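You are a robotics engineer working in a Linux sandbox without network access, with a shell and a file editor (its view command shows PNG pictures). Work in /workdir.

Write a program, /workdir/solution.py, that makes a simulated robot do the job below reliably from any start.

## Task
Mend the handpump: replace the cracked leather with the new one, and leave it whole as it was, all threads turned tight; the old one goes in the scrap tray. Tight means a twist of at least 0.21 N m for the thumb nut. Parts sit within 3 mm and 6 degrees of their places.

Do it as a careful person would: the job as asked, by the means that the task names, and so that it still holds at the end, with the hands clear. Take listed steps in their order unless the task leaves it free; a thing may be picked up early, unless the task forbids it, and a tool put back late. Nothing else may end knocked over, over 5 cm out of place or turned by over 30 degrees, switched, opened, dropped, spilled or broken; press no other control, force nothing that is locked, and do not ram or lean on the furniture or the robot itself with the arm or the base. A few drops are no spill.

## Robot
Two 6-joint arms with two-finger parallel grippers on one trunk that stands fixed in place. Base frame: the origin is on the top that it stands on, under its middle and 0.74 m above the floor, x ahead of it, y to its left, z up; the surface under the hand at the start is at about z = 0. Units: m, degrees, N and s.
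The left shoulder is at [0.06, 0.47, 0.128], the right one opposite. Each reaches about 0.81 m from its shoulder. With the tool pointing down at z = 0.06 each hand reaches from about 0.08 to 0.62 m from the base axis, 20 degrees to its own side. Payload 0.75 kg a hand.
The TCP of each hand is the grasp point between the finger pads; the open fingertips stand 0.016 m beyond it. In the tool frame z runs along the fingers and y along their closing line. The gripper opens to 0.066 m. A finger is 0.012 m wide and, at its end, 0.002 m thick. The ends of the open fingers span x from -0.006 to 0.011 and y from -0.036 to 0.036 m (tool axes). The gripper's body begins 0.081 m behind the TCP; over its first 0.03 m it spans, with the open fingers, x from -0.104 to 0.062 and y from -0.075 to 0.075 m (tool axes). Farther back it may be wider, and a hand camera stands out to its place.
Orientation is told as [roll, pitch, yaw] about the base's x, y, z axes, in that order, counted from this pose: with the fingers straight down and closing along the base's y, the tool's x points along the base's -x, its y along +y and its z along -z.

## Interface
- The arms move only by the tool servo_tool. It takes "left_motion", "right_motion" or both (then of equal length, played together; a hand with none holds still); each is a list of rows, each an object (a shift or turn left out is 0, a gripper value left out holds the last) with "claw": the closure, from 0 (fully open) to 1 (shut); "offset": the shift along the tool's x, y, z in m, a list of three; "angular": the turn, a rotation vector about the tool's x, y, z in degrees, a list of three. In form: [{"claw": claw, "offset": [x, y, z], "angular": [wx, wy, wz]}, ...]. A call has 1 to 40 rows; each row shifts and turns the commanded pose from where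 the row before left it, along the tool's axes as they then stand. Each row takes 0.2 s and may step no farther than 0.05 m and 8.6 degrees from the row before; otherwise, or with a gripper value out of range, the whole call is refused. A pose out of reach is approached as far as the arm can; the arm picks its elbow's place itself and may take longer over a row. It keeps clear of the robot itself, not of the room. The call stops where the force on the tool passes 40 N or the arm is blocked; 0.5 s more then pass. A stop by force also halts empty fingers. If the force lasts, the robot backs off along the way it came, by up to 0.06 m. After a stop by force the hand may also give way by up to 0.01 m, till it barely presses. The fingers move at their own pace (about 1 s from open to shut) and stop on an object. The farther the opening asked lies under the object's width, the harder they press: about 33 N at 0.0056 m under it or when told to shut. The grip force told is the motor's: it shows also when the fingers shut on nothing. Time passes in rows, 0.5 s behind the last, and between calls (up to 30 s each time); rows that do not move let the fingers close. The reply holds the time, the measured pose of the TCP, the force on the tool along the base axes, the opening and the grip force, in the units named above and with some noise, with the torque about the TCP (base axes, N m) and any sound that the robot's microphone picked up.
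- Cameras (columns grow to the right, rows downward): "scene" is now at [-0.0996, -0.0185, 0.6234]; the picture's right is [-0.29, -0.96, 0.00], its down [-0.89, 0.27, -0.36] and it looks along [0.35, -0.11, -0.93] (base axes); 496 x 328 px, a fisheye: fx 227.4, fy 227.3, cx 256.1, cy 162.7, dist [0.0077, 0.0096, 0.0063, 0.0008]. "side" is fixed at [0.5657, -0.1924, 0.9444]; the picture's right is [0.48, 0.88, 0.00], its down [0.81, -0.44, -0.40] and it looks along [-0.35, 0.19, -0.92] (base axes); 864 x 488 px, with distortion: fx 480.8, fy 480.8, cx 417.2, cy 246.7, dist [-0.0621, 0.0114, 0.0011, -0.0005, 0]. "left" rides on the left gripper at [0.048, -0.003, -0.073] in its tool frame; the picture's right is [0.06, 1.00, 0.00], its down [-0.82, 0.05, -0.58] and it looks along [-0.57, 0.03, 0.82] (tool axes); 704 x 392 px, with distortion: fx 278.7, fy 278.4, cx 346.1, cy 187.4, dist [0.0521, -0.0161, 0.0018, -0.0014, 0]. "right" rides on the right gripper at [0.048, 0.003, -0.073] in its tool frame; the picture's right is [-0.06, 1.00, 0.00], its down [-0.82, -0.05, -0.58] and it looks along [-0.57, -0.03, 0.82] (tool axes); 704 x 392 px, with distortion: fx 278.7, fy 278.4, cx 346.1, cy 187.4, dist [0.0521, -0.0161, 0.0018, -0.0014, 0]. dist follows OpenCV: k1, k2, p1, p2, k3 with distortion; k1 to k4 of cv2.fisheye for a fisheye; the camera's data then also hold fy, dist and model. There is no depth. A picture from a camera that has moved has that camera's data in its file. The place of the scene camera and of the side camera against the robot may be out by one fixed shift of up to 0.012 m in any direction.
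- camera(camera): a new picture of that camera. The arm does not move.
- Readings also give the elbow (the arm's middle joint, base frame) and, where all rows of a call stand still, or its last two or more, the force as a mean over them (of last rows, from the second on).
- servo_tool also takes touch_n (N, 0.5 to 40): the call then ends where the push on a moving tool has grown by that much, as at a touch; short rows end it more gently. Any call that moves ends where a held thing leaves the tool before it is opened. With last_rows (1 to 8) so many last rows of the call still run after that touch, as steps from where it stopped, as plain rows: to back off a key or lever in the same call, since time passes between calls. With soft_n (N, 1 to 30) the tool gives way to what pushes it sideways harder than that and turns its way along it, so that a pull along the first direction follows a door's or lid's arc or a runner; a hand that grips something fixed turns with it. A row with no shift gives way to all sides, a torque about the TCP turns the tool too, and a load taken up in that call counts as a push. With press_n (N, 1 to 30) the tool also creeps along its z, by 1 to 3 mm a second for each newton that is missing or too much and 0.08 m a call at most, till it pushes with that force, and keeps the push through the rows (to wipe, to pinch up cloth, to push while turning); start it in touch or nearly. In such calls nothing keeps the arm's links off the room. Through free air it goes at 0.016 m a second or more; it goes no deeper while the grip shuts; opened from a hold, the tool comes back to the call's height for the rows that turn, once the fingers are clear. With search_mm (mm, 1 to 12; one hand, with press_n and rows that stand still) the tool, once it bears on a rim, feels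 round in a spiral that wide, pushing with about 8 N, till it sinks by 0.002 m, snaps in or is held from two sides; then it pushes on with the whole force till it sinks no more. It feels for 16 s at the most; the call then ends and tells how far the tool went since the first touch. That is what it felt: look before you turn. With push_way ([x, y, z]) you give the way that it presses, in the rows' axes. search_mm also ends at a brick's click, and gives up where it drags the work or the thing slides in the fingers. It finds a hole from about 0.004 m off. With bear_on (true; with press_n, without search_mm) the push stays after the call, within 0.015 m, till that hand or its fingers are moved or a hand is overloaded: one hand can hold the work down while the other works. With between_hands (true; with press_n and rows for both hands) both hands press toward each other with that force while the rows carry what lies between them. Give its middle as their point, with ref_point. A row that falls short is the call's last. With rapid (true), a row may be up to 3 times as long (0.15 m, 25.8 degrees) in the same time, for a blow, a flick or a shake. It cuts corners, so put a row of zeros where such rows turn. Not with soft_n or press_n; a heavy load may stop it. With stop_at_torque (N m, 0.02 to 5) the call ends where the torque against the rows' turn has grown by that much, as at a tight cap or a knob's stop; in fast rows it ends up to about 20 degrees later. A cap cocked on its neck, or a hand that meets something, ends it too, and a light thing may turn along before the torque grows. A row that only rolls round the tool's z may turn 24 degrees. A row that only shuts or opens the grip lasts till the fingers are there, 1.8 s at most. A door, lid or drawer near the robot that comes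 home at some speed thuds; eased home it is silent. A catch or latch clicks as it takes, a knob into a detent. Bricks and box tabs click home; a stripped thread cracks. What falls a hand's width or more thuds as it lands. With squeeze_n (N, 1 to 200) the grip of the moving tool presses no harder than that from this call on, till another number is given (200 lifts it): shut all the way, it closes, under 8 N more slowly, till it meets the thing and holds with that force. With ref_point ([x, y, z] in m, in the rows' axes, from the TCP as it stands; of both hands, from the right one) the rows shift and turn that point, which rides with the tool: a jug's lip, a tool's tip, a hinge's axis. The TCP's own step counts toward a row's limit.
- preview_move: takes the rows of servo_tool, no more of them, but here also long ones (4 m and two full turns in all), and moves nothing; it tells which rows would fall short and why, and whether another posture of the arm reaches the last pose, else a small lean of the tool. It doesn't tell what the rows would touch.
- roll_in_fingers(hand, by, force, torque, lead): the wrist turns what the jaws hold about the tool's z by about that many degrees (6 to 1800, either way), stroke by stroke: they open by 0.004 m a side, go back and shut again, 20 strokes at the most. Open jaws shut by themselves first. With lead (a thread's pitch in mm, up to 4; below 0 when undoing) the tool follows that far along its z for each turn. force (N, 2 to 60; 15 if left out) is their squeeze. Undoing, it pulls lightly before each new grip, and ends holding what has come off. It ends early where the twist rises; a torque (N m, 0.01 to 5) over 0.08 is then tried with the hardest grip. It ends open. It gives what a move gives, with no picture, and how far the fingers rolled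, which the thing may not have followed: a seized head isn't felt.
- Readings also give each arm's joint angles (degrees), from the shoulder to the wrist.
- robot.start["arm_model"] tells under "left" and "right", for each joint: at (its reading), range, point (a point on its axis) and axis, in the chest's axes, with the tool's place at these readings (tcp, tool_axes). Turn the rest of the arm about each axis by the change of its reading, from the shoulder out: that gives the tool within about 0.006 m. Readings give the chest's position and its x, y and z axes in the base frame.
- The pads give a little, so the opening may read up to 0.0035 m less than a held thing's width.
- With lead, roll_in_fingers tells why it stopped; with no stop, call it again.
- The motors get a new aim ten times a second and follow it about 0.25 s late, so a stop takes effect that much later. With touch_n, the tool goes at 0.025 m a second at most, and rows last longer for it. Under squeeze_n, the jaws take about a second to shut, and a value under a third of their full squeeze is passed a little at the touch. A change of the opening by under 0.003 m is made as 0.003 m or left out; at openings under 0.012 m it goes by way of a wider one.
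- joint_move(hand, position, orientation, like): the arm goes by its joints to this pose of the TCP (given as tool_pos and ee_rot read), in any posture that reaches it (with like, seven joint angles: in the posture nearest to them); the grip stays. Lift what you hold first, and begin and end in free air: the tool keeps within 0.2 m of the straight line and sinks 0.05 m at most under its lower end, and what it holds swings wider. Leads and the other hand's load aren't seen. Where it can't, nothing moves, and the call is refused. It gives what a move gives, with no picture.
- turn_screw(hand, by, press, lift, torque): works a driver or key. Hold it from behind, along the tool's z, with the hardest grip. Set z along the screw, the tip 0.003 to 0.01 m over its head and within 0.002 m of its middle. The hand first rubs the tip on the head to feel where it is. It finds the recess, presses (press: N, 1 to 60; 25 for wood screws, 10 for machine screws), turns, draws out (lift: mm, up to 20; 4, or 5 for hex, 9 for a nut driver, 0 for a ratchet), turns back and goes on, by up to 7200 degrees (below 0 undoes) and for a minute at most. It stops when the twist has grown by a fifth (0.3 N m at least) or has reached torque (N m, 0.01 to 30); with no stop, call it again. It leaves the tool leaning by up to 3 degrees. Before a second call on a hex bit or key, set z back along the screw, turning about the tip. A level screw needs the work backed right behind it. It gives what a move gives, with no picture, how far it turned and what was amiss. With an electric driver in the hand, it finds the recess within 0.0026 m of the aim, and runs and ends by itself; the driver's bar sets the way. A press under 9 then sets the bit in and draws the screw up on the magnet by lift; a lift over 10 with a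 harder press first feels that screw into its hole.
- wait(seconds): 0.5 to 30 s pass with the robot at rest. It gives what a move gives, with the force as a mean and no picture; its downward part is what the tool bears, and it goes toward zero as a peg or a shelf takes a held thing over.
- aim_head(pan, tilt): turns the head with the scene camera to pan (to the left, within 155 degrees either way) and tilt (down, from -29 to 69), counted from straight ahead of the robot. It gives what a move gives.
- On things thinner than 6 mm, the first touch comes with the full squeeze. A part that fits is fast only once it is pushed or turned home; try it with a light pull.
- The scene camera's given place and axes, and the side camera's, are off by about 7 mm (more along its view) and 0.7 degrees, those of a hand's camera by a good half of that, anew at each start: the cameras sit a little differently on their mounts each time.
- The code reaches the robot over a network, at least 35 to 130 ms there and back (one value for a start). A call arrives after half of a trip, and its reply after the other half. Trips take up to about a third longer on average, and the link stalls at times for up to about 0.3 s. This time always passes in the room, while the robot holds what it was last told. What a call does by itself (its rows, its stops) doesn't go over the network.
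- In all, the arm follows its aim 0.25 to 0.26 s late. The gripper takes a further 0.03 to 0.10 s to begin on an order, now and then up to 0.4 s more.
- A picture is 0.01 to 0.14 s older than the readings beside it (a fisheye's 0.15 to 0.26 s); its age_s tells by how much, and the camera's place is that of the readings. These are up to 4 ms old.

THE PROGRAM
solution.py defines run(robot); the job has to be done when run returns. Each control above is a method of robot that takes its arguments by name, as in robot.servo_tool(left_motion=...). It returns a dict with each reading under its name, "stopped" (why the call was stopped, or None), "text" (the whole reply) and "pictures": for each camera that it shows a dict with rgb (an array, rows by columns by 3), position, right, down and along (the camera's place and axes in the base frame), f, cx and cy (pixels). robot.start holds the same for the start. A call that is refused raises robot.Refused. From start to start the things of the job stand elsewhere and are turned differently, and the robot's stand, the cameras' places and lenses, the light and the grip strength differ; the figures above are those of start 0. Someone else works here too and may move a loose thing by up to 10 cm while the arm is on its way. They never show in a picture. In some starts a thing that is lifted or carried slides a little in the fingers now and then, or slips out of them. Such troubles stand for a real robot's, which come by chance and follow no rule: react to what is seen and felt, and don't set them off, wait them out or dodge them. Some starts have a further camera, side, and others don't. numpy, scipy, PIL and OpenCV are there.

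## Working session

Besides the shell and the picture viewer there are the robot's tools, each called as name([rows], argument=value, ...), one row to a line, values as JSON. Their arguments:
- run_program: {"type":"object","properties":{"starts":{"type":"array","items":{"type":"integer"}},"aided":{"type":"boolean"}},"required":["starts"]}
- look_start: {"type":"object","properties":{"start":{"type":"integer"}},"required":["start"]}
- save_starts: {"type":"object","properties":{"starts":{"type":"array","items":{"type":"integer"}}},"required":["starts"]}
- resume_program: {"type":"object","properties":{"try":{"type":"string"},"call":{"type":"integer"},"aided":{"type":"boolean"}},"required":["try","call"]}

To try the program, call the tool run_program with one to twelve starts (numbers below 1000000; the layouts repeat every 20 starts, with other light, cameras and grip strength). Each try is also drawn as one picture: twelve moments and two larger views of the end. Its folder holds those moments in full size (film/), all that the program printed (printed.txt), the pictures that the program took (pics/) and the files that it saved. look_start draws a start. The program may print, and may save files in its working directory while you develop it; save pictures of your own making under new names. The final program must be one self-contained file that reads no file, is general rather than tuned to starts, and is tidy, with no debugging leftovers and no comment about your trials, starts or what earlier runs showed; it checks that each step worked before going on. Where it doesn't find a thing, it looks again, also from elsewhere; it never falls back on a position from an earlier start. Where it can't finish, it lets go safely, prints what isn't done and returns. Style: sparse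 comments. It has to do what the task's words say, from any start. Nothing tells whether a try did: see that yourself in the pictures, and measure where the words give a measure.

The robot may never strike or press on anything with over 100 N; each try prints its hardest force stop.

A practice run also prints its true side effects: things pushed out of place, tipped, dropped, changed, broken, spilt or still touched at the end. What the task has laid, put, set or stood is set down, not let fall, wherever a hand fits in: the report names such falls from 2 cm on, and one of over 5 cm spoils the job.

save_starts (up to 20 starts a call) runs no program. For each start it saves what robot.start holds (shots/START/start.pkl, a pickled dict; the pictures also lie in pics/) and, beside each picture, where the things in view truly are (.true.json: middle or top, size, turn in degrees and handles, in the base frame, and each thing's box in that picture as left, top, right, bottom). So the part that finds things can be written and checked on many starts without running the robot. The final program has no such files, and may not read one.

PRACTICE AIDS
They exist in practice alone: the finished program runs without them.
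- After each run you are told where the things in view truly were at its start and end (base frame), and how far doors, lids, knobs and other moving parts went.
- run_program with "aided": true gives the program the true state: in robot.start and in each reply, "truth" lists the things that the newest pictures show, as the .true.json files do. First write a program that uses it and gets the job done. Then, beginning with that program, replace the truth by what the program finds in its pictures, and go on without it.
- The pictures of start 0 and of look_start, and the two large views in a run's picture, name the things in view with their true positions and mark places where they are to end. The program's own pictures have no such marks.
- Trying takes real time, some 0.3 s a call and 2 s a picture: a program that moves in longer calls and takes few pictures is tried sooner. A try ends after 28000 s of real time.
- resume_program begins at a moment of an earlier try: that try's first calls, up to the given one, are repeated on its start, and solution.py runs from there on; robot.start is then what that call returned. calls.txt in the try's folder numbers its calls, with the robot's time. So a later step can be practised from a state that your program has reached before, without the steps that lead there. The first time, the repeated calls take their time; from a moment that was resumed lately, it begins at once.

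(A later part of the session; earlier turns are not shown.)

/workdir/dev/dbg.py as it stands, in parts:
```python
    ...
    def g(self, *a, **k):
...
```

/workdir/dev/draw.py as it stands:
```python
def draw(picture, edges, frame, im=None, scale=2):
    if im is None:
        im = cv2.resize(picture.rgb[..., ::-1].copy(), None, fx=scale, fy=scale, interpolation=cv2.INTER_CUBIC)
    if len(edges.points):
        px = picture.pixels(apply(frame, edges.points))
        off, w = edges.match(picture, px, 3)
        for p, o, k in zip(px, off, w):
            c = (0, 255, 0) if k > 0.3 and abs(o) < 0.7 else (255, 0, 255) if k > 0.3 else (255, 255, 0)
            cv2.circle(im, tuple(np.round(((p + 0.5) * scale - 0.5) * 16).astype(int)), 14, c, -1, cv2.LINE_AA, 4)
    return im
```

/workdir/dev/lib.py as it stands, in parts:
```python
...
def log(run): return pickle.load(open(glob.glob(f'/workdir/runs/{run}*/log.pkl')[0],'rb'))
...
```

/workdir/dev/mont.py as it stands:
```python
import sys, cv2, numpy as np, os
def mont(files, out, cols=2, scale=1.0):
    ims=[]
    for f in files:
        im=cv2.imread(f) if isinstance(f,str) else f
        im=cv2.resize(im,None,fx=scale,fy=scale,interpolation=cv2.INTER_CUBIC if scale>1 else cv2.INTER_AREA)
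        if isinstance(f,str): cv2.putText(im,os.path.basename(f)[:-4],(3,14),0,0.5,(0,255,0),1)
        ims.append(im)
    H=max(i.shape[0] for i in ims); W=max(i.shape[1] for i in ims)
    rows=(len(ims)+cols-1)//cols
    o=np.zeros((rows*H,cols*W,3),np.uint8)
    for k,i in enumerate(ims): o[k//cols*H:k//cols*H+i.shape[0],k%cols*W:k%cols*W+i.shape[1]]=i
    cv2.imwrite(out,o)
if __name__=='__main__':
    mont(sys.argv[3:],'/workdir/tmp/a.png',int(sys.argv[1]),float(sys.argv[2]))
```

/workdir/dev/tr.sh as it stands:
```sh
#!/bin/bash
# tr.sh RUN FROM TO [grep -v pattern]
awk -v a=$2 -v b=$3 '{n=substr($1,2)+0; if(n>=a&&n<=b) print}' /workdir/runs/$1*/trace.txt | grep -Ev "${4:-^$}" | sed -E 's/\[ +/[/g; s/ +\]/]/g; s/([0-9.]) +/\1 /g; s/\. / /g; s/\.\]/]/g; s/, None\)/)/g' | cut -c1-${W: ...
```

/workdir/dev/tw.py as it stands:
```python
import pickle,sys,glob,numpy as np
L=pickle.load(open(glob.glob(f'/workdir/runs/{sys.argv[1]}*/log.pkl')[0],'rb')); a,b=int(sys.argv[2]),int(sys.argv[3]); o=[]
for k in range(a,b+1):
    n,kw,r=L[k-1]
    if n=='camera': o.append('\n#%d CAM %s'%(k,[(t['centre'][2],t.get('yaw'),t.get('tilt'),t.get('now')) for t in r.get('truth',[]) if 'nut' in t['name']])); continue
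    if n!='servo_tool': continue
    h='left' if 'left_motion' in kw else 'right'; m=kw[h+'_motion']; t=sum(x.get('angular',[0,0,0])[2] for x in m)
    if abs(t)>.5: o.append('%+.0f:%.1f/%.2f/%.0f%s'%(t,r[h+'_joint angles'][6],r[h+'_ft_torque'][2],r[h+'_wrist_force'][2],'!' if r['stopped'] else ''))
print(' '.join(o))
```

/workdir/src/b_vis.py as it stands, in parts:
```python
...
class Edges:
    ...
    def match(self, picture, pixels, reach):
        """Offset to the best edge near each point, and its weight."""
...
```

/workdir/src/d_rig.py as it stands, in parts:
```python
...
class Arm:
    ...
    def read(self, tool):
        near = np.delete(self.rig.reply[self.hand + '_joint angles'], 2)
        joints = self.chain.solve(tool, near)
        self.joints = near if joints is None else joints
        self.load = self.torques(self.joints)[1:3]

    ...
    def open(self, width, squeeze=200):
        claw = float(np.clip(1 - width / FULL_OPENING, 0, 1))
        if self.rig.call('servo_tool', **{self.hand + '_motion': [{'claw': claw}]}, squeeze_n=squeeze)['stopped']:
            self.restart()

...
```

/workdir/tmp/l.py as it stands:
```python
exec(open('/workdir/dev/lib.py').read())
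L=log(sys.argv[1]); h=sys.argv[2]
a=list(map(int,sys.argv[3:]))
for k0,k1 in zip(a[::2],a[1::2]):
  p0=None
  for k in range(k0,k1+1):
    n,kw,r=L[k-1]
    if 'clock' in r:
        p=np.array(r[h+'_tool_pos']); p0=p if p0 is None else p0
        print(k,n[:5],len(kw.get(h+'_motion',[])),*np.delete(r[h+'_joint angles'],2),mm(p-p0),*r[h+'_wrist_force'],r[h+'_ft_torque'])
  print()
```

run_program(starts=[0,2,4,9,10,12], aided=true)

```text
start 0: the program ran to its end; ended at 1999 s after 1254 calls; force stops 0; side effects: none; picture: runs/018_start0/film.png
truly, at the start (base frame, m): new leather middle [0.441, -0.169, 0.023], turned -101.0 degrees; pump barrel middle [0.354, 0.05, 0.09], turned -90.0 degrees; thumb nut middle [0.375, 0.114, 0.15], turned -90.0 degrees; thumb nut middle [0.375, -0.014, 0.15], turned -90.0 degrees; lift pump scrap top [0.31, -0.283, 0.004], turned -85.0 degrees; pump plunger middle [0.375, 0.05, 0.117], slid to -0.0 (shut 0.0, open 0.04); scrap tray middle [0.31, -0.283, 0.013], turned -85.0 degrees; peg board middle [0.441, -0.169, 0.012], turned -101.0 degrees; handpump leaflet middle [0.622, -0.105, 0.133], turned -94.0 degrees
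truly, at the end (base frame, m): new leather middle [0.375, 0.051, 0.045], turned -165.0 degrees; pump barrel middle [0.354, 0.05, 0.09], turned -91.0 degrees; thumb nut middle [0.375, 0.114, 0.15], turned 120.0 degrees; thumb nut middle [0.375, -0.014, 0.15], turned 83.0 degrees; cracked leather middle [0.309, -0.286, 0.007], turned -157.0 degrees; lift pump scrap top [0.31, -0.288, 0.004], turned -85.0 degrees; scrap tray middle [0.31, -0.288, 0.013], turned -85.0 degrees; pump plunger middle [0.375, 0.049, 0.117], slid to -0.0 (shut 0.0, open 0.04)
truly, parts that move: pump plunger slides from 0 (shut) to 40 (open) mm: -0 at the start, -0 to 1.3 on the way, -0 at the end
The pump is mended.
calls 1254 pictures 148 cpu 163

start 2: the program ran to its end; ended at 1688 s after 1011 calls; force stops 0; side effects: none; picture: runs/018_start2/film.png
truly, at the start (base frame, m): new leather middle [0.212, -0.077, 0.023], turned -121.0 degrees; pump barrel middle [0.204, 0.1, 0.09], turned -90.0 degrees; thumb nut middle [0.225, 0.164, 0.15], turned -90.0 degrees; thumb nut middle [0.225, 0.036, 0.15], turned -90.0 degrees; lift pump scrap top [0.222, -0.252, 0.004], turned -96.0 degrees; pump plunger middle [0.225, 0.1, 0.117], slid to -0.0 (shut 0.0, open 0.04); handpump leaflet middle [0.44, -0.199, 0.133], turned -104.0 degrees; peg board middle [0.212, -0.077, 0.012], turned -121.0 degrees; scrap tray middle [0.222, -0.252, 0.013], turned -96.0 degrees
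truly, at the end (base frame, m): new leather middle [0.225, 0.099, 0.045], turned -15.0 degrees; pump barrel middle [0.204, 0.1, 0.09], turned -90.0 degrees; thumb nut middle [0.225, 0.164, 0.15], turned -166.0 degrees; thumb nut middle [0.225, 0.036, 0.15], turned -133.0 degrees; cracked leather middle [0.225, -0.247, 0.007], turned 30.0 degrees; lift pump scrap top [0.222, -0.247, 0.004], turned -96.0 degrees; scrap tray middle [0.222, -0.247, 0.013], turned -96.0 degrees; pump plunger middle [0.226, 0.1, 0.117], slid to -0.0 (shut 0.0, open 0.04); handpump leaflet middle [0.44, -0.199, 0.133], turned -104.0 degrees
truly, parts that move: pump plunger slides from 0 (shut) to 40 (open) mm: -0 at the start, -0 to 1.8 on the way, -0 at the end
Trying again: the new leather does not come off
The pump is mended.
calls 1011 pictures 152 cpu 153

start 4: the program ran to its end; ended at 1704 s after 964 calls; force stops 0; side effects: none; picture: runs/018_start4/film.png
truly, at the start (base frame, m): new leather middle [0.307, -0.149, 0.023], turned -91.0 degrees; pump barrel middle [0.254, 0.05, 0.09], turned -90.0 degrees; thumb nut middle [0.275, 0.114, 0.15], turned -90.0 degrees; thumb nut middle [0.275, -0.014, 0.15], turned -90.0 degrees; lift pump scrap top [0.234, -0.282, 0.004], turned -83.0 degrees; pump plunger middle [0.275, 0.05, 0.117], slid to -0.0 (shut 0.0, open 0.04); peg board middle [0.307, -0.149, 0.012], turned -91.0 degrees; scrap tray middle [0.234, -0.282, 0.013], turned -83.0 degrees; handpump leaflet middle [0.486, -0.3, 0.133], turned -80.0 degrees
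truly, at the end (base frame, m): new leather middle [0.275, 0.049, 0.045], turned 30.0 degrees; pump barrel middle [0.254, 0.049, 0.09], turned -90.0 degrees; thumb nut middle [0.275, 0.114, 0.15], turned 6.0 degrees; thumb nut middle [0.275, -0.014, 0.15], turned 17.0 degrees; cracked leather middle [0.232, -0.278, 0.007], turned -45.0 degrees; lift pump scrap top [0.234, -0.276, 0.004], turned -83.0 degrees; scrap tray middle [0.234, -0.276, 0.013], turned -83.0 degrees; handpump leaflet middle [0.486, -0.3, 0.133], turned -80.0 degrees; peg board middle [0.307, -0.15, 0.012], turned -91.0 degrees; pump plunger middle [0.276, 0.049, 0.117], slid to -0.0 (shut 0.0, open 0.04)
truly, parts that move: pump plunger slides from 0 (shut) to 40 (open) mm: -0 at the start, -0 to 1.7 on the way, -0 at the end
Trying again: the left thumb nut is not seen where it should be
The pump is mended.
calls 964 pictures 141 cpu 145

start 9: the program ran to its end; ended at 2068 s after 1236 calls; force stops 0; side effects: none; picture: runs/018_start9/film.png
truly, at the start (base frame, m): new leather middle [0.246, -0.068, 0.023], turned -68.0 degrees; pump barrel middle [0.154, 0.1, 0.09], turned -90.0 degrees; thumb nut middle [0.175, 0.164, 0.15], turned -90.0 degrees; thumb nut middle [0.175, 0.036, 0.15], turned -90.0 degrees; lift pump scrap top [0.214, -0.237, 0.004], turned -125.0 degrees; pump plunger middle [0.175, 0.1, 0.117], slid to -0.0 (shut 0.0, open 0.04); handpump leaflet middle [0.409, -0.058, 0.133], turned -92.0 degrees; peg board middle [0.246, -0.068, 0.012], turned -68.0 degrees; scrap tray middle [0.214, -0.237, 0.013], turned -125.0 degrees
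truly, at the end (base frame, m): new leather middle [0.175, 0.099, 0.045], turned -150.0 degrees; pump barrel middle [0.153, 0.101, 0.09], turned -90.0 degrees; thumb nut middle [0.175, 0.164, 0.15], turned -67.0 degrees; thumb nut middle [0.175, 0.036, 0.15], turned -19.0 degrees; cracked leather middle [0.213, -0.238, 0.007], turned -60.0 degrees; lift pump scrap top [0.214, -0.237, 0.004], turned -125.0 degrees; scrap tray middle [0.214, -0.237, 0.013], turned -125.0 degrees; pump plunger middle [0.175, 0.101, 0.117], slid to -0.0 (shut 0.0, open 0.04); enamel mug middle [0.469, 0.657, 0.043], turned 110.0 degrees
truly, parts that move: pump plunger slides from 0 (shut) to 40 (open) mm: -0 at the start, -0 to 1.2 on the way, -0 at the end
Trying again: the right thumb nut is not seen where it should be
Trying again: the right thumb nut is not seen where it should be
Trying again: the right thumb nut is not seen where it should be
Trying again: the right thumb nut does not go down into its place
The pump is mended.
calls 1236 pictures 207 cpu 193

start 10: the program ran to its end; ended at 1850 s after 1110 calls; force stops 0; side effects: none; picture: runs/018_start10/film.png
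truly, at the start (base frame, m): new leather middle [0.308, -0.123, 0.023], turned -61.0 degrees; pump barrel middle [0.304, 0.05, 0.09], turned -90.0 degrees; thumb nut middle [0.325, 0.114, 0.15], turned -90.0 degrees; thumb nut middle [0.325, -0.014, 0.15], turned -90.0 degrees; lift pump scrap top [0.368, -0.272, 0.004], turned -102.0 degrees; pump plunger middle [0.325, 0.05, 0.117], slid to -0.0 (shut 0.0, open 0.04); peg board middle [0.308, -0.123, 0.012], turned -61.0 degrees; scrap tray middle [0.368, -0.272, 0.013], turned -102.0 degrees; handpump leaflet middle [0.575, -0.299, 0.133], turned -96.0 degrees
truly, at the end (base frame, m): new leather middle [0.325, 0.049, 0.045], turned -135.0 degrees; pump barrel middle [0.304, 0.05, 0.09], turned -91.0 degrees; thumb nut middle [0.325, 0.114, 0.15], turned 90.0 degrees; thumb nut middle [0.325, -0.014, 0.151], turned -108.0 degrees; cracked leather middle [0.365, -0.268, 0.007], turned -45.0 degrees; lift pump scrap top [0.369, -0.267, 0.004], turned -102.0 degrees; scrap tray middle [0.369, -0.267, 0.013], turned -102.0 degrees; pump plunger middle [0.326, 0.05, 0.117], slid to -0.0 (shut 0.0, open 0.04); handpump leaflet middle [0.575, -0.299, 0.133], turned -96.0 degrees; peg board middle [0.308, -0.123, 0.012], turned -61.0 degrees
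truly, parts that move: pump plunger slides from 0 (shut) to 40 (open) mm: -0 at the start, -0 to 1.6 on the way, -0 at the end
Trying again: the fingers lost the right thumb nut
The pump is mended.
calls 1110 pictures 148 cpu 134

start 12: the program ran to its end; ended at 1715 s after 1031 calls; force stops 0; side effects: none; picture: runs/018_start12/film.png
truly, at the start (base frame, m): new leather middle [0.303, -0.173, 0.023], turned -83.0 degrees; pump barrel middle [0.254, 0.0, 0.09], turned -90.0 degrees; thumb nut middle [0.275, 0.064, 0.15], turned -90.0 degrees; thumb nut middle [0.275, -0.064, 0.15], turned -90.0 degrees; lift pump scrap top [0.261, -0.32, 0.004], turned -113.0 degrees; pump plunger middle [0.275, 0.0, 0.117], slid to -0.0 (shut 0.0, open 0.04); handpump leaflet middle [0.507, -0.144, 0.133], turned -98.0 degrees; peg board middle [0.303, -0.173, 0.012], turned -83.0 degrees; scrap tray middle [0.261, -0.32, 0.013], turned -113.0 degrees
truly, at the end (base frame, m): new leather middle [0.275, 0.0, 0.045], turned 0.0 degrees; pump barrel middle [0.254, 0.0, 0.09], turned -91.0 degrees; thumb nut middle [0.275, 0.064, 0.15], turned 126.0 degrees; thumb nut middle [0.275, -0.064, 0.15], turned 32.0 degrees; cracked leather middle [0.262, -0.323, 0.007], turned 105.0 degrees; lift pump scrap top [0.261, -0.32, 0.004], turned -113.0 degrees; scrap tray middle [0.261, -0.32, 0.013], turned -113.0 degrees; peg board middle [0.304, -0.173, 0.012], turned -83.0 degrees; handpump leaflet middle [0.507, -0.144, 0.133], turned -98.0 degrees
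truly, parts that move: pump plunger slides from 0 (shut) to 40 (open) mm: -0 at the start, -0 to 1.8 on the way, -0 at the end
The pump is mended.
calls 1031 pictures 150 cpu 151
```

```bash
cd /workdir; cat > dev/sum.py <<'E'
import sys,re,glob
for pat in sys.argv[1:]:
  for d in sorted(glob.glob(f'/workdir/runs/{pat}*/')):
    T=open(d+'trace.txt').read().split('\n'); out=[]; cur=None; seen=set(); extra=[]
    for l in T:
        m=re.match(r'#(\d+) +(\S+) ?(.*)',l)
        if not m: continue
        n,k,r=m.groups()
        if k=='TROUBLE' and n not in seen: seen.add(n); extra.append(f'#{n} {r[4:44]}')
        if k=='feel_in': extra.append(f'#{n} feel '+re.sub(r' +',' ',r.split('F')[0][3:]).strip())
        if k=='tighten': cur=[r[0].upper()+'#'+n]; out.append(cur)
        elif k in('undo','carry','run_down'): cur=None
        elif k=='twist' and cur is not None:
            a=float(r.split()[2]); t=float(re.search(r'T\[.*?, .*?, (.*?)\]',r).group(1)); g=float(re.search(r' g(-?\d+)',r).group(1))
            if g>10: cur.append((a,t))
    print(d.split('/')[-2],'|'.join(extra))
    print('    ',' '.join('%s:%.0f°,%s'%(c[0],sum(max(b[0]-a[0],0) for a,b in zip(c[1:],c[2:])),'/'.join('%.0f'%(100*t) for a,t in c[1:][-4:-1])) for c in out))
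E
python3 dev/sum.py 018 014_start1
```

```text
018_start0 #791 feel [ -0.5 64.2 148.8]
     R#1114:103°,28/29/28 L#1183:11°,25/33/35 R#1210:20°,31/30/34
018_start10 #911 fingers lost the right thumb nut
     R#878:100°,10/9/10 R#911:262°,27/29/27 L#1016:12°,13/36/41 R#1040:34°,28/30/41 L#1081:16°,36/35/41
018_start12 #488 feel [-1.7 1.2 41.8]|#829 feel [ 1.1 -65.2 147.7]
     R#898:295°,32/29/39 L#985:2°,44/43 R#1004:6°,29/39/36
018_start2 #447 new leather does not come off|#704 feel [ -1.3 64.1 149.2]|#833 feel [ 0.5 -63.2 147.9]
     R#910:179°,31/34/35 L#958:11°,30/34/35 R#985:4°,32/38/38
018_start4 #137 left thumb nut is not seen where it shou|#766 feel [ 0. -64.7 149.1]
     R#834:318°,24/31/38 L#904:5°,37/36/42 R#930:17°,17/36/40
018_start9 #197 right thumb nut is not seen where it sho|#277 right thumb nut is not seen where it sho|#917 right thumb nut is not seen where it sho|#1004 feel [ -1.6 -64. 148.7]|#1008 right thumb nut does not go down into it
     R#1148:23°,31/29/30 L#1182:4°,27/35/45 R#1207:8°,23/33/38
014_start1 #346 weight slipped out of the fingers|#761 right thumb nut does not go down into it|#789 right thumb nut does not go down into it
     R#912:182°,32/29/38 L#990:16°,23/37/41 R#1017:10°,25/34/35
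```

```bash
cd /workdir; python3 dev/tw.py 018_start10 878 1110 | awk '{printf "%s; ", $0}' | cut -c1-6000; echo; W=170 dev/tr.sh 018_start10 905 925 'learn' | uniq -w 12; echo;  W=190 dev/tr.sh 018_start9 185 205 'learn|settle';  W=190 dev/tr.sh 018_start9 270 280 'learn|settle'; W=190 dev/tr.sh 018_start9 910 921 'learn|settle'; W=190 dev/tr.sh 018_start9 994 1009 'learn|settle'
```

```text
; #881 CAM [(0.15, 89.0, 0, None), (0.152, -110.0, 0, None)] -181:-120.8/-0.02/-2 ; #886 CAM [(0.15, 89.0, 0, None), (0.152, -110.0, 0, None)] +2:-119.6/0.02/4 +2:-117.8/0.00/4 +2:-115.5/0.02/2 +7:-108.9/0.07/0 +7:-101.8/0.04/3 +7:-94.9/0.08/-1 +7:-88.0/0.08/-0 +7:-80.8/0.10/-0 +7:-73.8/0.08/3 +7:-66.8/0.13/-1 +2:-64.8/0.07/2 +7:-57.7/0.13/-2 +2:-55.9/0.09/1 +7:-49.1/0.16/-7 +2:-46.7/0.07/8 +7:-40.1/0.14/-3 +2:-38.0/0.10/-1 +2:-35.8/0.10/-1 +2:-33.8/0.09/-0 +7:-26.8/0.10/-1 +7:-19.7/0.11/1 +1:-19.4/-0.02/5 ; #915 CAM [(0.15, 89.0, 0, None), (0.152, 153.0, 0, None)] -102:-120.5/-0.02/1 ; #921 CAM [(0.15, 89.0, 0, None), (0.152, 153.0, 0, None)] +1:-120.5/0.01/0 +1:-119.8/0.01/10 +2:-117.9/0.06/8 +2:-115.5/0.03/2 +7:-108.6/0.06/-0 +7:-101.7/0.06/2 +7:-94.8/0.09/2 +7:-87.7/0.11/2 +7:-80.7/0.03/2 +7:-73.8/0.05/4 +7:-66.8/0.04/2 +7:-59.7/0.07/-1 +7:-52.9/0.11/6 +7:-45.7/0.11/4 +7:-38.8/0.07/4 +7:-31.7/0.06/12 +7:-24.7/0.08/4 +7:-17.9/0.08/4 +7:-11.0/0.14/-0 +2:-8.8/0.09/9 +7:-1.5/0.04/8 +7:4.9/0.10/10 +7:11.9/0.13/2 +2:14.1/0.11/6 +2:16.2/0.07/8 +7:23.1/0.11/2 +7:30.0/0.13/3 +2:32.1/0.13/2 +2:34.1/0.06/3 +7:40.8/0.12/6 +2:42.9/0.11/13 +2:44.9/0.20/1 +2:47.0/0.13/13 +2:48.9/0.16/0 +2:50.8/0.20/13 +2:52.8/0.17/1 +2:54.7/0.21/2 +2:56.6/0.19/3 +2:58.6/0.23/0 +2:60.7/0.20/1 +2:62.7/0.19/4 +2:64.9/0.19/1 +2:66.8/0.19/1 +2:68.8/0.19/2 +2:70.8/0.15/2 +2:72.8/0.19/3 +2:74.7/0.22/1 +2:76.8/0.18/1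 +2:78.7/0.18/4 +2:80.8/0.16/-0 +2:82.6/0.20/5 +2:84.6/0.20/1 +2:86.8/0.26/0 +2:88.5/0.21/-0 +2:90.8/0.20/13 +2:92.5/0.24/-0 +2:94.7/0.23/12 +2:96.5/0.30/1 +2:98.7/0.21/4 +2:100.6/0.25/0 +2:102.6/0.26/1 +2:104.7/0.22/0 +2:106.5/0.27/1 +2:108.7/0.26/1 +2:110.6/0.20/5 +2:112.7/0.21/7 +2:114.7/0.23/0 +2:116.5/0.26/-0 +2:118.7/0.23/4 +2:120.6/0.26/0 +2:122.6/0.27/-0 -245:-120.6/-0.02/2 +1:-121.0/-0.02/1 ; #998 CAM [(0.15, 90.0, 0, None), (0.151, -77.0, 0, None)] +2:-120.4/0.20/0 +2:-118.5/0.25/-1 +2:-116.4/0.21/4 +2:-114.3/0.23/4 +2:-112.8/0.28/0 +2:-110.5/0.28/4 +2:-108.7/0.28/0 +2:-106.6/0.29/4 +2:-104.8/0.27/0 +2:-102.5/0.29/3 +2:-100.7/0.27/0 -1:-100.6/0.00/-1 +1:-100.7/-0.01/-2 +98:-30.4/0.03/4 +64:16.1/-0.03/6 +38:15.0/0.01/-2 ; #1021 CAM [(0.15, 90.0, 0, None), (0.151, -95.0, 0, None)] +1:14.8/0.00/3 +1:14.4/0.00/2 -151:164.5/-0.02/1 ; #1027 CAM [(0.15, 90.0, 0, None), (0.151, -95.0, 0, None)] +1:164.1/0.04/-1 +1:163.2/0.08/-0 +2:161.5/0.08/4 +2:159.6/0.13/-0 +7:153.6/0.36/0 +2:151.7/0.41/0 -1:151.7/0.07/3 +41:110.2/0.01/0 +52:24.0/-0.02/3 +5:15.2/0.01/4 -36:15.7/0.03/-6 -8:15.6/0.00/-5 ; #1046 CAM [(0.15, 90.0, 0, None), (0.151, -94.0, 0, None)] -1:15.3/0.00/4 -136:-120.4/-0.01/2 ; #1054 CAM [(0.15, 90.0, 0, None), (0.151, -94.0, 0, None)] +1:-120.2/0.22/8 +2:-118.3/0.24/6 +2:-116.3/0.23/-0 +2:-114.4/0.20/2 +2:-112.4/0.24/1 +2:-110.3/0.21/1 +2:-108.3/0.19/1 +2:-106.1/0.19/1 +2:-104.0/0.16/0 +2:-101.6/0.16/-1 +2:-100.2/0.20/1 +2:-98.3/0.20/-1 +2:-96.5/0.17/6 +2:-94.3/0.27/-0 +2:-92.6/0.31/6 +2:-90.5/0.28/5 +2:-88.4/0.30/5 +2:-86.6/0.41/-2 -1:-86.6/0.01/-2 +95:-20.7/0.06/4 +52:16.0/-0.01/4 +38:14.9/-0.05/-2 ; #1086 CAM [(0.15, 90.0, 0, None), (0.151, -108.0, 0, None)] -151:164.4/0.01/2 +1:164.1/0.02/-3 ; #1092 CAM [(0.15, 90.0, 0, None), (0.151, -108.0, 0, None)] +1:163.1/-0.13/-0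 +2:161.0/-0.09/0 +2:159.4/0.01/1 +7:153.3/0.27/2 +2:151.6/0.36/-0 +2:149.5/0.35/0 +2:147.8/0.41/-0 -2:147.7/0.21/-0 +37:110.5/0.00/-2 +50:27.5/-0.02/3 +7:15.4/0.00/4; 

#905 twist -40 -> -40.0 aim -40.0 F[4.2, 6.8, -2.6] T[0.3, -0.28, 0.14] w28.4 g33 None
#906 twist -38 -> -37.9 aim -38.0 F[4.4, 6.9, -1.3] T[0.34, -0.25, 0.1] w28.4 g33 None
#907 twist -36 -> -35.8 aim -36.0 F[5.3, 8.2, -0.8] T[0.24, -0.21, 0.1] w28.4 g34 None
#908 twist -34 -> -33.7 aim -34.0 F[6.7, 9.6, -0.3] T[0.2, -0.16, 0.09] w28.4 g33 None
#909 twist -27 -> -26.7 aim -27.0 F[9.3, 13.6, -1.1] T[0.06, -0.18, 0.1] w28.4 g33 None
#910 twist -20 -> -19.7 aim -20.0 F[11.0, 17.4, 0.6] T[-0.07, -0.12, 0.11] w28.4 g33 None
#911 open 0.066 F[5.7, 7.0, 1.6] T[0.06, -0.06, 0.02] w66.0 g0
#911 TROUBLE the fingers lost the right thumb nut
#911 tighten right thumb nut t=1531
#912 open 0.046 F[1.5, 2.0, -0.7] T[0.1, -0.1, 0.05] w46.0 g0
#914 drive right 2 [-0.3 -63.7 197.9] miss [1.2 -0.9 1.3] q [62 41 33 -5 106 -19] bias [0.38 -0.1 0.21 0.14] drag [1.19 0.42]
#915 fit right thumb nut s0.66 n56 u1.4 d [-0.7 0.6 1.5 -0.1 -0.2 0] at [0.2 -64 143.6] tilt 0.2 T(0, 64, 142) T(0, -64, 144)
#917 settle 2 [-0.1 0.7 0.9 0.3 -0.1 0]
#918 settle 1 [0.4 -0.2 0.3 -0.3 0 -0.1]
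#919 open 0.046 F[8.9, 13.0, 3.3] T[-0.1, 0.11, -0.02] w46.0 g0
#919 settle 0 [0.5 -0.1 0.3 -0.3 0 -0]
#920 twist -122 -> -120.4 aim -122.0 F[4.7, 5.5, 1.0] T[-0.13, 0.09, -0.02] w46.0 g0 None
#920 settle 0 [1.1 0.5 -0.2 -0.2 0 -0.1]
#921 fit right thumb nut s0.53 n59 u1.2 d [0.6 -0.5 -1.4 0.1 0.1 -0] at [0.8 -64.6 142.3] tilt 0.1 T(0, 64, 142) T(0, -64, 144)
#923 settle 2 [-0.2 -0.2 -1.2 -0.3 0.3 -0]
#924 open 0 F[-0.8, -3.1, 5.7] T[-0.01, 0.0, 0.01] w28.8 g33
#925 twist -120 -> -119.7 aim -120.0 F[2.2, 4.6, 10.2] T[-0.22, 0.13, 0.01] w28.8 g33 None

#185 open 0.046 F[-0.1, 2.0, -1.6] T[-0.17, -0.04, -0.07] w45.7 g0
#186 twist 165 -> 164.3 aim 165.0 F[1.2, -3.0, 1.8] T[0.13, 0.05, 0.06] w45.7 g0 None
#187 fit right thumb nut s0.46 n49 u0.5 d [-0.1 0.1 0.9 0 -0.1 -0] at [0 -64.4 145.5] tilt 0.1 T(37, 185, 0) T(0, -64, 145)
#187 fit right thumb nut s0.46 n49 u0.3 d [-0 0.1 1 0.2 -0.3 -0] at [0.1 -64.4 145.6] tilt 0.3 T(37, 185, 0) T(0, -64, 145)
#191 open 0 F[-0.5, 4.5, -0.6] T[-0.06, -0.11, -0.04] w28.5 g33
#192 twist 135 -> 135.3 aim 135.0 F[0.8, 0.9, 1.9] T[-0.02, -0.05, -0.08] w28.3 g34 None
#193 twist -165 -> -164.9 aim -165.0 F[0.0, 0.4, 0.1] T[0.12, -0.11, -0.06] w28.3 g33 None
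#194 open 0.046 F[0.6, -2.6, 1.2] T[0.16, -0.02, -0.04] w46.2 g0
#195 twist 165 -> 164.0 aim 165.0 F[0.4, -2.8, 1.8] T[0.11, 0.02, -0.02] w46.2 g0 None
#196 fit right thumb nut s0.44 n46 u0.5 d [-0.2 0.1 0.8 0 -0.1 0] at [-0.1 -64.4 146.4] tilt 0.1 T(37, 185, 0) T(0, -64, 147)
#196 fit right thumb nut s0.44 n46 u0.3 d [-0.1 0.2 0.9 0.5 -0.3 -0] at [0 -64.2 146.4] tilt 0.6 T(37, 185, 0) T(0, -64, 147)
#197 fit right thumb nut s0.44 n46 u0.5 d [0 0.2 0.8 0 -0 0] at [0.1 -64.2 146.3] tilt 0.0 T(37, 185, 0) T(0, -64, 147)
#197 fit right thumb nut s0.45 n47 u0.4 d [0.1 0.3 0.9 0.6 -0.2 -0] at [0.2 -64.1 146.4] tilt 0.6 T(37, 185, 0) T(0, -64, 147)
#197 TROUBLE the right thumb nut is not seen where it should be
#198 seek right thumb nut t=335
#198 scan right thumb nut  1 t=335
#199 drive left 1 [45.1 -22.3 314.4] miss [2 0.8 -0.2] q [63 18 50 7 114 -77] bias [0.26 -0.22 0.13 0.09] drag [0.97 0.33]
#200 fit right thumb nut s0.47 n20 u0.1 d [0 -0 0 -0.1 -0 -0.3] at [0.1 -64.4 145.6] tilt 0.1 T(37, 185, 0) T(0, -64, 147)
#200 fit right thumb nut s0.24 n4 u0.5 d [1.6 -0.8 0.2 0 -0 0.5] at [162.1 -167.2 15] tilt 90.0 T(37, 185, 0) T(0, -64, 147)
#202 drive left 2 [58.9 313.4 323.6] miss [2.4 -0.8 -2.6] q [15 -30 100 0 110 15] bias [0.5 -0.15 -0.02 -0.04] drag [0.84 0.37]
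#205 fit right thumb nut s0.11 n1 u0.1 d [0.7 0.2 0 0 0 0] at [412.7 -486.6 14.8] tilt 90.0 T(37, 185, 0) T(0, -64, 147)
#205 fit right thumb nut s0.00 n0 u0.0 d [0 0 0 0 0 0] at [203.7 -614.5 14.8] tilt 90.0 T(37, 185, 0) T(0, -64, 147)
#205 fit right thumb nut s0.00 n0 u0.0 d [0 0 0 0 0 0] at [77.7 -620.5 14.8] tilt 90.0 T(37, 185, 0) T(0, -64, 147)
#205 scan right thumb nut  2 t=354
#270 open 0.046 F[-0.5, -0.6, 2.6] T[0.12, 0.07, 0.01] w46.2 g0
#271 twist 165 -> 164.0 aim 165.0 F[-0.4, 3.5, 0.1] T[-0.02, 0.01, 0.0] w46.2 g0 None
#276 fit right thumb nut s0.44 n47 u0.5 d [-0.1 0.1 0.9 -0 -0 0] at [0.2 -64.2 147.7] tilt 0.1 T(37, 185, 0) T(0, -64, 148)
#276 fit right thumb nut s0.44 n46 u0.2 d [-0.1 0 1 -0.1 -0.1 0.2] at [0.3 -64.3 147.8] tilt 0.2 T(37, 185, 0) T(0, -64, 148)
#277 fit right thumb nut s0.45 n47 u0.5 d [-0.1 0.1 1 -0.1 -0 0] at [0.3 -64.2 147.8] tilt 0.1 T(37, 185, 0) T(0, -64, 148)
#277 fit right thumb nut s0.44 n47 u0.3 d [-0.1 -0 1.1 -0.3 -0.1 0.2] at [0.3 -64.3 147.9] tilt 0.3 T(37, 185, 0) T(0, -64, 148)
#277 TROUBLE the right thumb nut is not seen where it should be
#278 seek right thumb nut t=500
#278 scan right thumb nut  1 t=500
#279 drive left 1 [46.8 -21.5 313.9] miss [0.5 0 1.4] q [62 18 50 7 114 -76] bias [0.38 -0.56 0.07 0.25] drag [0.92 0.4]
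#280 fit right thumb nut s0.45 n19 u0.1 d [-0.2 -0 0 -0 -0.1 -0.1] at [0.2 -64.3 146.8] tilt 0.1 T(37, 185, 0) T(0, -64, 148)
#280 fit right thumb nut s0.00 n0 u0.0 d [0 0 0 0 0 0] at [143.1 -164.6 14.8] tilt 90.0 T(37, 185, 0) T(0, -64, 148)
#910 open 0.046 F[0.0, 0.3, 1.0] T[0.0, 0.12, 0.01] w46.0 g0
#912 drive left 2 [62.8 309.1 318.1] miss [-1 1.5 3.3] q [16 -29 100 -0 110 15] bias [0.2 0.22 0.09 0.03] drag [0.78 0.36]
#914 drive right 2 [-13.2 -195.7 52.9] miss [-0 1.8 3.5] q [78 13 109 -5 54 51] bias [0.38 -0.82 0.03 0.36] drag [1.17 0.59]
#916 fit right thumb nut s0.03 n2 u0.3 d [0.7 -0.7 0 0 0 0] at [-11.6 -194.3 0.7] tilt 0.0 T(0, 64, 142) T(-11, -254, 0)
#916 fit right thumb nut s0.03 n2 u0.3 d [-0.5 2.9 0 -0 -0 0.1] at [-12.8 -190.6 0.7] tilt 0.0 T(0, 64, 142) T(-11, -254, 0)
#917 fit right thumb nut s0.03 n2 u0.3 d [0.7 -0.7 0 0 0 0] at [-11.6 -194.2 0.7] tilt 0.0 T(0, 64, 142) T(-11, -254, 0)
#917 fit right thumb nut s0.02 n1 u0.5 d [1.7 4.7 0.2 -0 0 0] at [-10.6 -188.8 0.8] tilt 0.0 T(0, 64, 142) T(-11, -254, 0)
#917 TROUBLE the right thumb nut is not seen where it should be
#917 TROUBLE the right thumb nut is not seen where it should be
#917 carry right thumb nut [0 -64 150] 0.009000000000000015 t=1628
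#917 seek right thumb nut t=1628
#917 scan right thumb nut  1 t=1628
#918 drive right 1 [-44.1 -207.5 179.6] miss [1.4 1 -3.2] q [80 2 96 -0 79 61] bias [0.78 -0.94 -0.09 0.23] drag [0.95 0.57]
#919 fit right thumb nut s0.02 n0 u0.2 d [-0.4 0.5 -0 -0 -0 -0] at [-12.7 -193 0.7] tilt 0.0 T(0, 64, 142) T(-11, -254, 0)
#919 fit right thumb nut s0.92 n38 u0.5 d [-1.9 -0.2 -0.4 0 0 0.8] at [-11.2 -253.7 -0.4] tilt 0.0 T(0, 64, 142) T(-11, -254, 0)
#919 fit right thumb nut s0.06 n2 u0.3 d [-0.9 -0.2 -0.1 -0 -0 1.5] at [-17.9 -246.1 14.8] tilt 90.0 T(0, 64, 142) T(-11, -254, 0)
#919 plan right lean 5
#919 take right right thumb nut [0.6 -1 21] t=1633
#920 open 0.046 F[0.2, 0.1, -3.2] T[0.14, 0.03, 0.0] w46.0 g0
#921 drive right 1 [-11.4 -254.7 52.6] miss [1 0.5 3.3] q [71 3 122 4 50 -52] bias [0.54 -0.98 -0.03 0.29] drag [0.82 0.55]
#996 fit right thumb nut s0.72 n69 u0.0 d [0 -0 -0 -0 -0 0] at [1.3 -63.9 162.6] tilt 0.7 T(0, 64, 142) T(1, -64, 163)
#1003 dip 7 left 2.3 at [-2.1 -63 158.3] F[0.5, 0.3, 11.1] T[-0.26, -0.02, 0.03] w28.0 g33
#1004 !! servo_tool the right tool went since the first touch: [0.0004, -0.0009, -0.0093] | stopped in row 2 (right hand): it sank and bears again, or is held from two sides; the commanded p
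#1004 feel_in at [-1.6 -64 148.7] F[1.9, 7.0, 5.8] T[-0.25, 0.11, 0.03] w28.0 g33
#1007 push h/lag/side/F 7.1/6.4/1.2/-7 10.3/11.6/2.2/2 12.5/15.8/7.8/9
#1008 TROUBLE the right thumb nut does not go down into its place
#1008 TROUBLE the right thumb nut does not go down into its place
#1008 carry right thumb nut [0 -64 150] 0.009000000000000015 t=1748
#1008 put right right thumb nut [0 -64 150] 0.009000000000000015 t=1748
```

```bash
cd /workdir; cat dev/nh.py | head -30; python3 - <<'E'
import pickle
L=pickle.load(open('/workdir/runs/018_start10/log.pkl','rb'))
print([t for t in L[1085][2]['truth'] if 'nut' in t['name'] or 'barrel' in t['name']][:3])
E
for r in 018_start10 018_start4 018_start12; do echo $r; awk '/run_down|tighten/{f=1; printf "\n%s %s: ",$2,$3} / carry /{f=0} /tighten/{f=0} f' runs/$r/trace.txt | grep -E "run_down|fit|twist" | uniq -w 8 | sed -E 's/.*fit.* at \[ *[-0-9.]+ +[-0-9.]+ +([0-9.]+).*/z\1/; s/.*twist ([-0-9]+) -> ([-0-9.]+) .*T\[[^,]*, [^,]*, ([^]]*)\] w[0-9.]+ g(3.).*(None|stopped).*/(\1>\2 \3 \5)/; /twist/d; s/ None//; s/.*run_down/\nRD/' | tr '\n' ' '; echo; done
```

```text
import re,sys,glob
for run in sys.argv[1:]:
    out=''; last=None
    for l in open(glob.glob(f'/workdir/runs/{run}*/trace.txt')[0]):
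        m=re.search(r'(undo|fasten|run_down|tighten) (\w+)',l)
        if m: out+='\n%s %s %s:'%(run,*m.groups()); on=True
        if re.search(r' (take|carry) ',l): on=False
        m=re.search(r'^#(\d+) +fit \w+ thumb nut s([\d.]+).* at \[(.*?)\]',l)
        if m and out and on and m[1]!=last: out+=' %.1f'%(float(m[3].split()[2])-142); last=m[1]
    print(out)
[{'name': 'pump barrel', 'centre': [0.304, 0.05, 0.09], 'size': [0.158, 0.105, 0.12], 'yaw': -91.0, 'tilt': 0, 'foot_top_z': [0.029, 0.151]}, {'name': 'thumb nut', 'centre': [0.325, 0.114, 0.15], 'size': [0.03, 0.03, 0.016], 'yaw': 90.0, 'tilt': 0, 'foot_top_z': [0.142, 0.158]}, {'name': 'thumb nut', 'centre': [0.325, -0.014, 0.151], 'size': [0.03, 0.03, 0.016], 'yaw': -108.0, 'tilt': 0, 'foot_top_z': [0.143, 0.159]}]
018_start10
 RD left thumb nut t=1175 z149.8 z149.9 (165>163.7 0.03) z149. (165>163.4 0.05) z148. (165>164.1 0.05) z146.9 (165>163.6 0.05) z145.7 (165>163.7 0.05) z144.6 (165>163.8 0.08) z143.4 (165>159.6 -0.18 stopped)  RD right thumb nut t=1380 z149.7 z147.3 (122>121.9 0.04) z146.9 (122>122.0 0.05) z146.2 (122>122.2 0.07) z145.4 (122>122.1 0.01) z144.6 (122>122.0 0.04) z143.7 (122>122.0 0.03) z142.8 (59>59.5 0.05) 
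018_start4
 RD left thumb nut t=1182 z148.7 z149.5 (165>163.9 0.04) z148.4 (165>164.3 -0.01) z147.4 (165>163.8 0.03) z146.4 (165>163.8 0.05) z145.2 (165>163.9 0.06) z144. (165>164.2 0.03) z142.9 (41>40.4 0.06)  RD right thumb nut t=1380 z148.5 z148.9 (165>164.3 0.05) z147.8 (165>164.1 0.04) z146.7 (165>164.4 0.03) z145.5 (165>164.3 0.05) z144.5 (165>164.6 0.05) z143.1 (49>49.2 0.08) 
018_start12
 RD left thumb nut t=1210 z149.7 z149.5 (165>163.8 0.04) z148.9 (165>164.2 0.03) z147.5 (165>164.1 0.02) z146.4 (165>164.0 0.07) z145.4 (165>164.1 0.04) z144.1 (165>164.8 0.04) z143.1 (104>103.6 0.06)  RD right thumb nut t=1404 z148. z148.5 (165>164.2 0.02) z147.8 (165>164.4 0.01) z146.6 (165>164.1 0.0) z145.2 (165>164.2 0.02) z144.1 (165>164.4 0.02) z142.9 (-16>-17.0 0.07) 
```

```bash
cd /workdir; for r in runs/018*; do grep -A3 -h "feel_in" $r/trace.txt | grep -E "feel_in|push" | sed -E 's/ +/ /g' | cut -c1-150; done; python3 tmp/l.py 018_start9 right 1001 1008; W=190 dev/tr.sh 018_start2 432 449 'learn|settle'; W=190 dev/tr.sh 018_start4 132 141 'learn|settle'
```

```text
#791 feel_in at [ -0.5 64.2 148.8] F[3.3, -3.2, 5.4] T[0.13, 0.04, 0.05] w28.3 g33
#797 push h/lag/side/F 5.5/4.6/0.5/-3 6.2/7.3/0.6/1 4.6/7.7/0.4/1 3.0/8.1/0.5/4 2.9/10.0/0.5/10 2.8/12.0/0.5/15
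#488 feel_in at [-1.7 1.2 41.8] F[0.3, 0.8, 3.0] T[0.06, 0.02, -0.02] w41.8 g19
#494 push h/lag/side/F 9.5/7.6/1.4/-3 6.9/7.1/1.3/0 6.1/8.3/1.3/0 5.8/10.0/1.6/3 4.6/10.8/1.7/3 3.7/11.9/1.7/11
#829 feel_in at [ 1.1 -65.2 147.7] F[1.1, 2.3, 3.7] T[-0.2, 0.19, 0.02] w28.4 g33
#833 push h/lag/side/F 8.0/8.3/1.7/-6 3.3/5.7/1.5/4 2.1/6.4/1.8/-2 2.0/8.3/1.8/13
#704 feel_in at [ -1.3 64.1 149.2] F[-1.0, 0.1, 1.7] T[0.02, -0.11, 0.05] w28.8 g33
#708 push h/lag/side/F 3.6/2.4/0.5/-2 3.2/4.0/0.5/4 2.8/5.6/0.7/9 2.7/7.4/0.6/14
#833 feel_in at [ 0.5 -63.2 147.9] F[-0.9, 2.8, -4.2] T[0.01, -0.1, 0.01] w28.2 g34
#840 push h/lag/side/F 7.5/7.6/0.8/-0 7.0/9.1/1.1/-4 3.7/7.8/1.1/1 4.3/10.4/0.9/-1 1.9/10.0/1.3/9 1.9/12.0/1.3/1 1.8/13.8/1.3/15
#766 feel_in at [ 0. -64.7 149.1] F[0.4, 2.0, 2.1] T[-0.16, 0.18, -0.01] w28.2 g33
#772 push h/lag/side/F 4.9/3.8/0.5/-4 4.1/5.0/0.5/2 3.0/5.9/0.5/8 1.8/6.7/0.9/0 0.8/7.7/1.3/2 0.8/9.7/1.3/12
#1004 feel_in at [ -1.6 -64. 148.7] F[1.9, 7.0, 5.8] T[-0.25, 0.11, 0.03] w28.0 g33
#1007 push h/lag/side/F 7.1/6.4/1.2/-7 10.3/11.6/2.2/2 12.5/15.8/7.8/9
1001 servo 3 77.3 30.6 55.3 2.2 87.9 -26.1 [0. 0. 0.] 0.4 -7.1 4.1 [-0.11, 0.0, 0.03]
1002 servo 3 77.3 30.6 55.3 2.2 87.9 -26.1 [ 0.   0.  -0.1] -0.6 -6.9 3.1 [0.07, -0.07, -0.05]
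1003 servo 3 77.3 30.6 55.3 2.2 87.9 -26.1 [ 0.1 -0.1 -0.1] 0.5 0.3 11.1 [-0.26, -0.02, 0.03]
1004 servo 2 77.2 30.2 57.8 2.2 85.7 -26.1 [ 0.6 -1.1 -9.6] 1.9 7.0 5.8 [-0.25, 0.11, 0.03]
1005 servo 5 77.3 30.1 57.0 1.9 86.3 -25.6 [ 0.9 -0.4 -5.2] -6.8 -17.7 -7.0 [0.06, 0.11, 0.03]
1006 servo 11 77.3 30.0 56.6 2.1 86.4 -25.7 [ 0.3  0.5 -1.9] -3.7 -1.8 2.1 [-0.46, 0.2, -0.03]
1007 servo 16 76.9 30.0 56.3 1.4 85.1 -25.6 [7.5 4.4 0.5] 1.0 6.5 9.2 [-0.26, 0.21, 0.0]
1008 servo 7 76.8 30.8 46.8 1.4 94.0 -24.6 [ 7.3  0.4 42.9] -2.1 -14.0 -7.2 [0.21, -0.02, -0.01]

#432 open 0 F[0.0, -1.8, 2.9] T[0.18, 0.02, 0.01] w41.9 g17
#437 push h/lag/side/F -30.7/-0.7/0.7/-3 -28.1/-3.1/0.3/-4 -24.7/-4.7/0.9/-1 -20.5/-5.5/0.7/-2 -22.2/-12.2/2.9/-2
#442 push h/lag/side/F 7.5/-3.2/1.2/1 3.3/-2.2/0.8/-0 0.6/-0.7/1.0/2 0.8/2.2/2.8/2 -0.3/3.1/2.2/11
#444 open 0.054 F[1.2, -2.8, 0.2] T[0.15, 0.08, 0.0] w53.9 g0
#446 fit new leather s0.94 n69 u0.3 d [-0.7 -0.3 0.2 0 0.1 0] at [-12 -178.7 20.1] tilt 0.1 T(-12, -179, 20)
#447 TROUBLE the new leather does not come off
#447 TROUBLE the new leather does not come off
#448 carry new leather [0 0 42] 0.022 t=782
#448 plan left lean 5
#448 take left new leather [1.2 4.7 15.1] t=782
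#449 open 0.054 F[1.0, -3.4, -2.8] T[-0.14, 0.0, 0.0] w53.9 g0
#135 push h/lag/side/F -32.2/-2.2/0.4/-4 -26.7/-1.7/0.6/-4 -21.6/-1.6/0.5/-4 -16.7/-1.7/0.5/-4 -12.2/-2.2/0.5/-4 -6.7/-1.7/0.3/-4 -3.9/-3.9/0.4/-4 3.0/-2.0/0.8/-5
#136 fit left thumb nut s0.38 n45 u1.0 d [-0.1 -0.6 -0.3 -0.7 -0.2 0] at [-1.3 63.5 187.6] tilt 0.7 T(-1, 63, 188) T(0, -64, 142)
#136 fit left thumb nut s0.38 n45 u0.6 d [-0.3 -0.6 -0.1 -1.1 0.2 1] at [-1.1 63.5 187.4] tilt 1.2 T(-1, 63, 188) T(0, -64, 142)
#137 fit left thumb nut s0.38 n45 u1.0 d [-0.2 -0.6 -0.2 -0.7 -0.1 0] at [-1.1 63.5 187.6] tilt 0.6 T(-1, 63, 188) T(0, -64, 142)
#137 fit left thumb nut s0.37 n44 u0.6 d [-0.3 -0.5 -0.1 -1.7 -0.2 -0.6] at [-1 63.5 187.5] tilt 1.6 T(-1, 63, 188) T(0, -64, 142)
#137 TROUBLE the left thumb nut is not seen where it should be
#137 TROUBLE the left thumb nut is not seen where it should be
#137 carry left thumb nut aside t=254
#137 put left left thumb nut aside 0.0 t=254
#141 drive left 4 [-9.6 188.9 55.5] miss [0.4 -0.6 1.1] q [47 -1 125 4 55 34] bias [0.08 0.12 0.04 -0.09] drag [0.93 0.15]
```

```bash
cd /workdir; cat > tmp/s.py <<'E'
exec(open('/workdir/dev/lib.py').read())
for d in sorted(glob.glob('runs/01[248]*/log.pkl')):
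    L=pickle.load(open(d,'rb'))
    for k,(n,kw,r) in enumerate(L[:-3]):
        if r.get('stopped') and n=='servo_tool':
            h='left' if 'left_motion' in kw else 'right'
            z=lambda r:r[h+'_tool_pos'][2]*1e3
            prev=next(x[2] for x in L[k-1::-1] if 'clock' in x[2])
            s='%s #%d %s %s: dz %.1f F%.0f'%(d[5:16],k+1,h[0],r['stopped'].split('): ')[-1][:28],z(r)-z(prev),r[h+'_wrist_force'][2])
            for n2,kw2,r2 in L[k+1:k+3]:
                if 'clock' in r2:
                    rows=kw2.get(h+'_motion',[]); s+=' | %s rowz %.1f dz %.1f F%.0f'%(n2[:5],-1e3*sum(x.get('offset',[0,0,0])[2] for x in rows),z(r2)-z(r),r2[h+'_wrist_force'][2])
            print(s)
E
python3 tmp/s.py
```

```text
012_start0/ #277 r the held thing left the tool: dz 7.7 F-4 | servo rowz -0.0 dz 1.4 F2 | servo rowz -0.0 dz -1.9 F-4
012_start0/ #1039 r the force on the tool passed: dz -3.8 F-0 | servo rowz 50.4 dz 36.4 F-4 | servo rowz -40.1 dz 11.6 F-4
012_start0/ #1092 r the force on the tool passed: dz -9.5 F-3 | servo rowz 140.2 dz 126.0 F4 | servo rowz 39.5 dz 172.4 F1
012_start1/ #829 l the held thing left the tool: dz 4.4 F1 | joint rowz -0.0 dz -0.1 F2 | servo rowz 167.5 dz 150.0 F-4
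012_start1/ #956 l the force on the tool passed: dz 1.0 F7 | servo rowz -0.0 dz 0.0 F1 | servo rowz -0.0 dz 1.0 F-0
012_start1/ #958 l the force on the tool passed: dz 1.0 F-0 | servo rowz 18.6 dz 6.8 F2 | servo rowz -19.1 dz 4.1 F-1
014_start0/ #200 r the force on the tool passed: dz -3.7 F3 | servo rowz 17.9 dz 8.5 F-3 | servo rowz 57.0 dz 60.6 F2
014_start1/ #346 l the held thing left the tool: dz 32.5 F2 | joint rowz -0.0 dz -0.1 F0 | servo rowz 165.3 dz 153.5 F-4
014_start1/ #701 l the torque grew by the amoun: dz -0.7 F0 | servo rowz 8.4 dz 0.1 F-1 | servo rowz -0.0 dz 1.0 F1
018_start0/ #791 l it sank and bears again, or : dz -9.7 F5 | servo rowz 20.2 dz 2.8 F-3 | servo rowz -10.8 dz 3.5 F1
018_start0/ #1106 r the torque grew by the amoun: dz -0.7 F2 | servo rowz 15.5 dz 0.2 F-5 | servo rowz -0.0 dz 2.2 F3
018_start10 #746 l the torque grew by the amoun: dz -1.1 F1 | servo rowz 11.2 dz 0.0 F-10 | servo rowz -0.0 dz 0.4 F-4
018_start12 #488 r it sank and bears again, or : dz -22.6 F3 | servo rowz 5.7 dz 5.7 F-3 | servo rowz -6.5 dz 3.1 F0
018_start12 #829 r it sank and bears again, or : dz -10.3 F4 | servo rowz 5.0 dz 6.3 F-6 | servo rowz -6.9 dz 1.7 F4
018_start2/ #704 l it sank and bears again, or : dz -8.9 F2 | servo rowz 0.3 dz 0.5 F-2 | servo rowz -1.7 dz 0.1 F4
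018_start2/ #833 l it sank and bears again, or : dz -9.7 F-4 | servo rowz 18.6 dz 5.8 F-0 | servo rowz -17.7 dz 5.3 F-4
018_start4/ #766 r it sank and bears again, or : dz -8.1 F2 | servo rowz 4.3 dz 1.8 F-4 | servo rowz -5.6 dz 1.0 F2
018_start9/ #902 l the torque grew by the amoun: dz -0.6 F3 | servo rowz 6.2 dz -0.1 F-9 | servo rowz -0.0 dz 0.8 F-2
018_start9/ #1004 r it sank and bears again, or : dz -9.5 F6 | servo rowz 7.0 dz 4.4 F-7 | servo rowz 7.5 dz 7.7 F2
018_start9/ #1141 l the torque grew by the amoun: dz -0.2 F1 | servo rowz 12.9 dz -0.2 F-15 | servo rowz -0.0 dz 1.2 F-4
```

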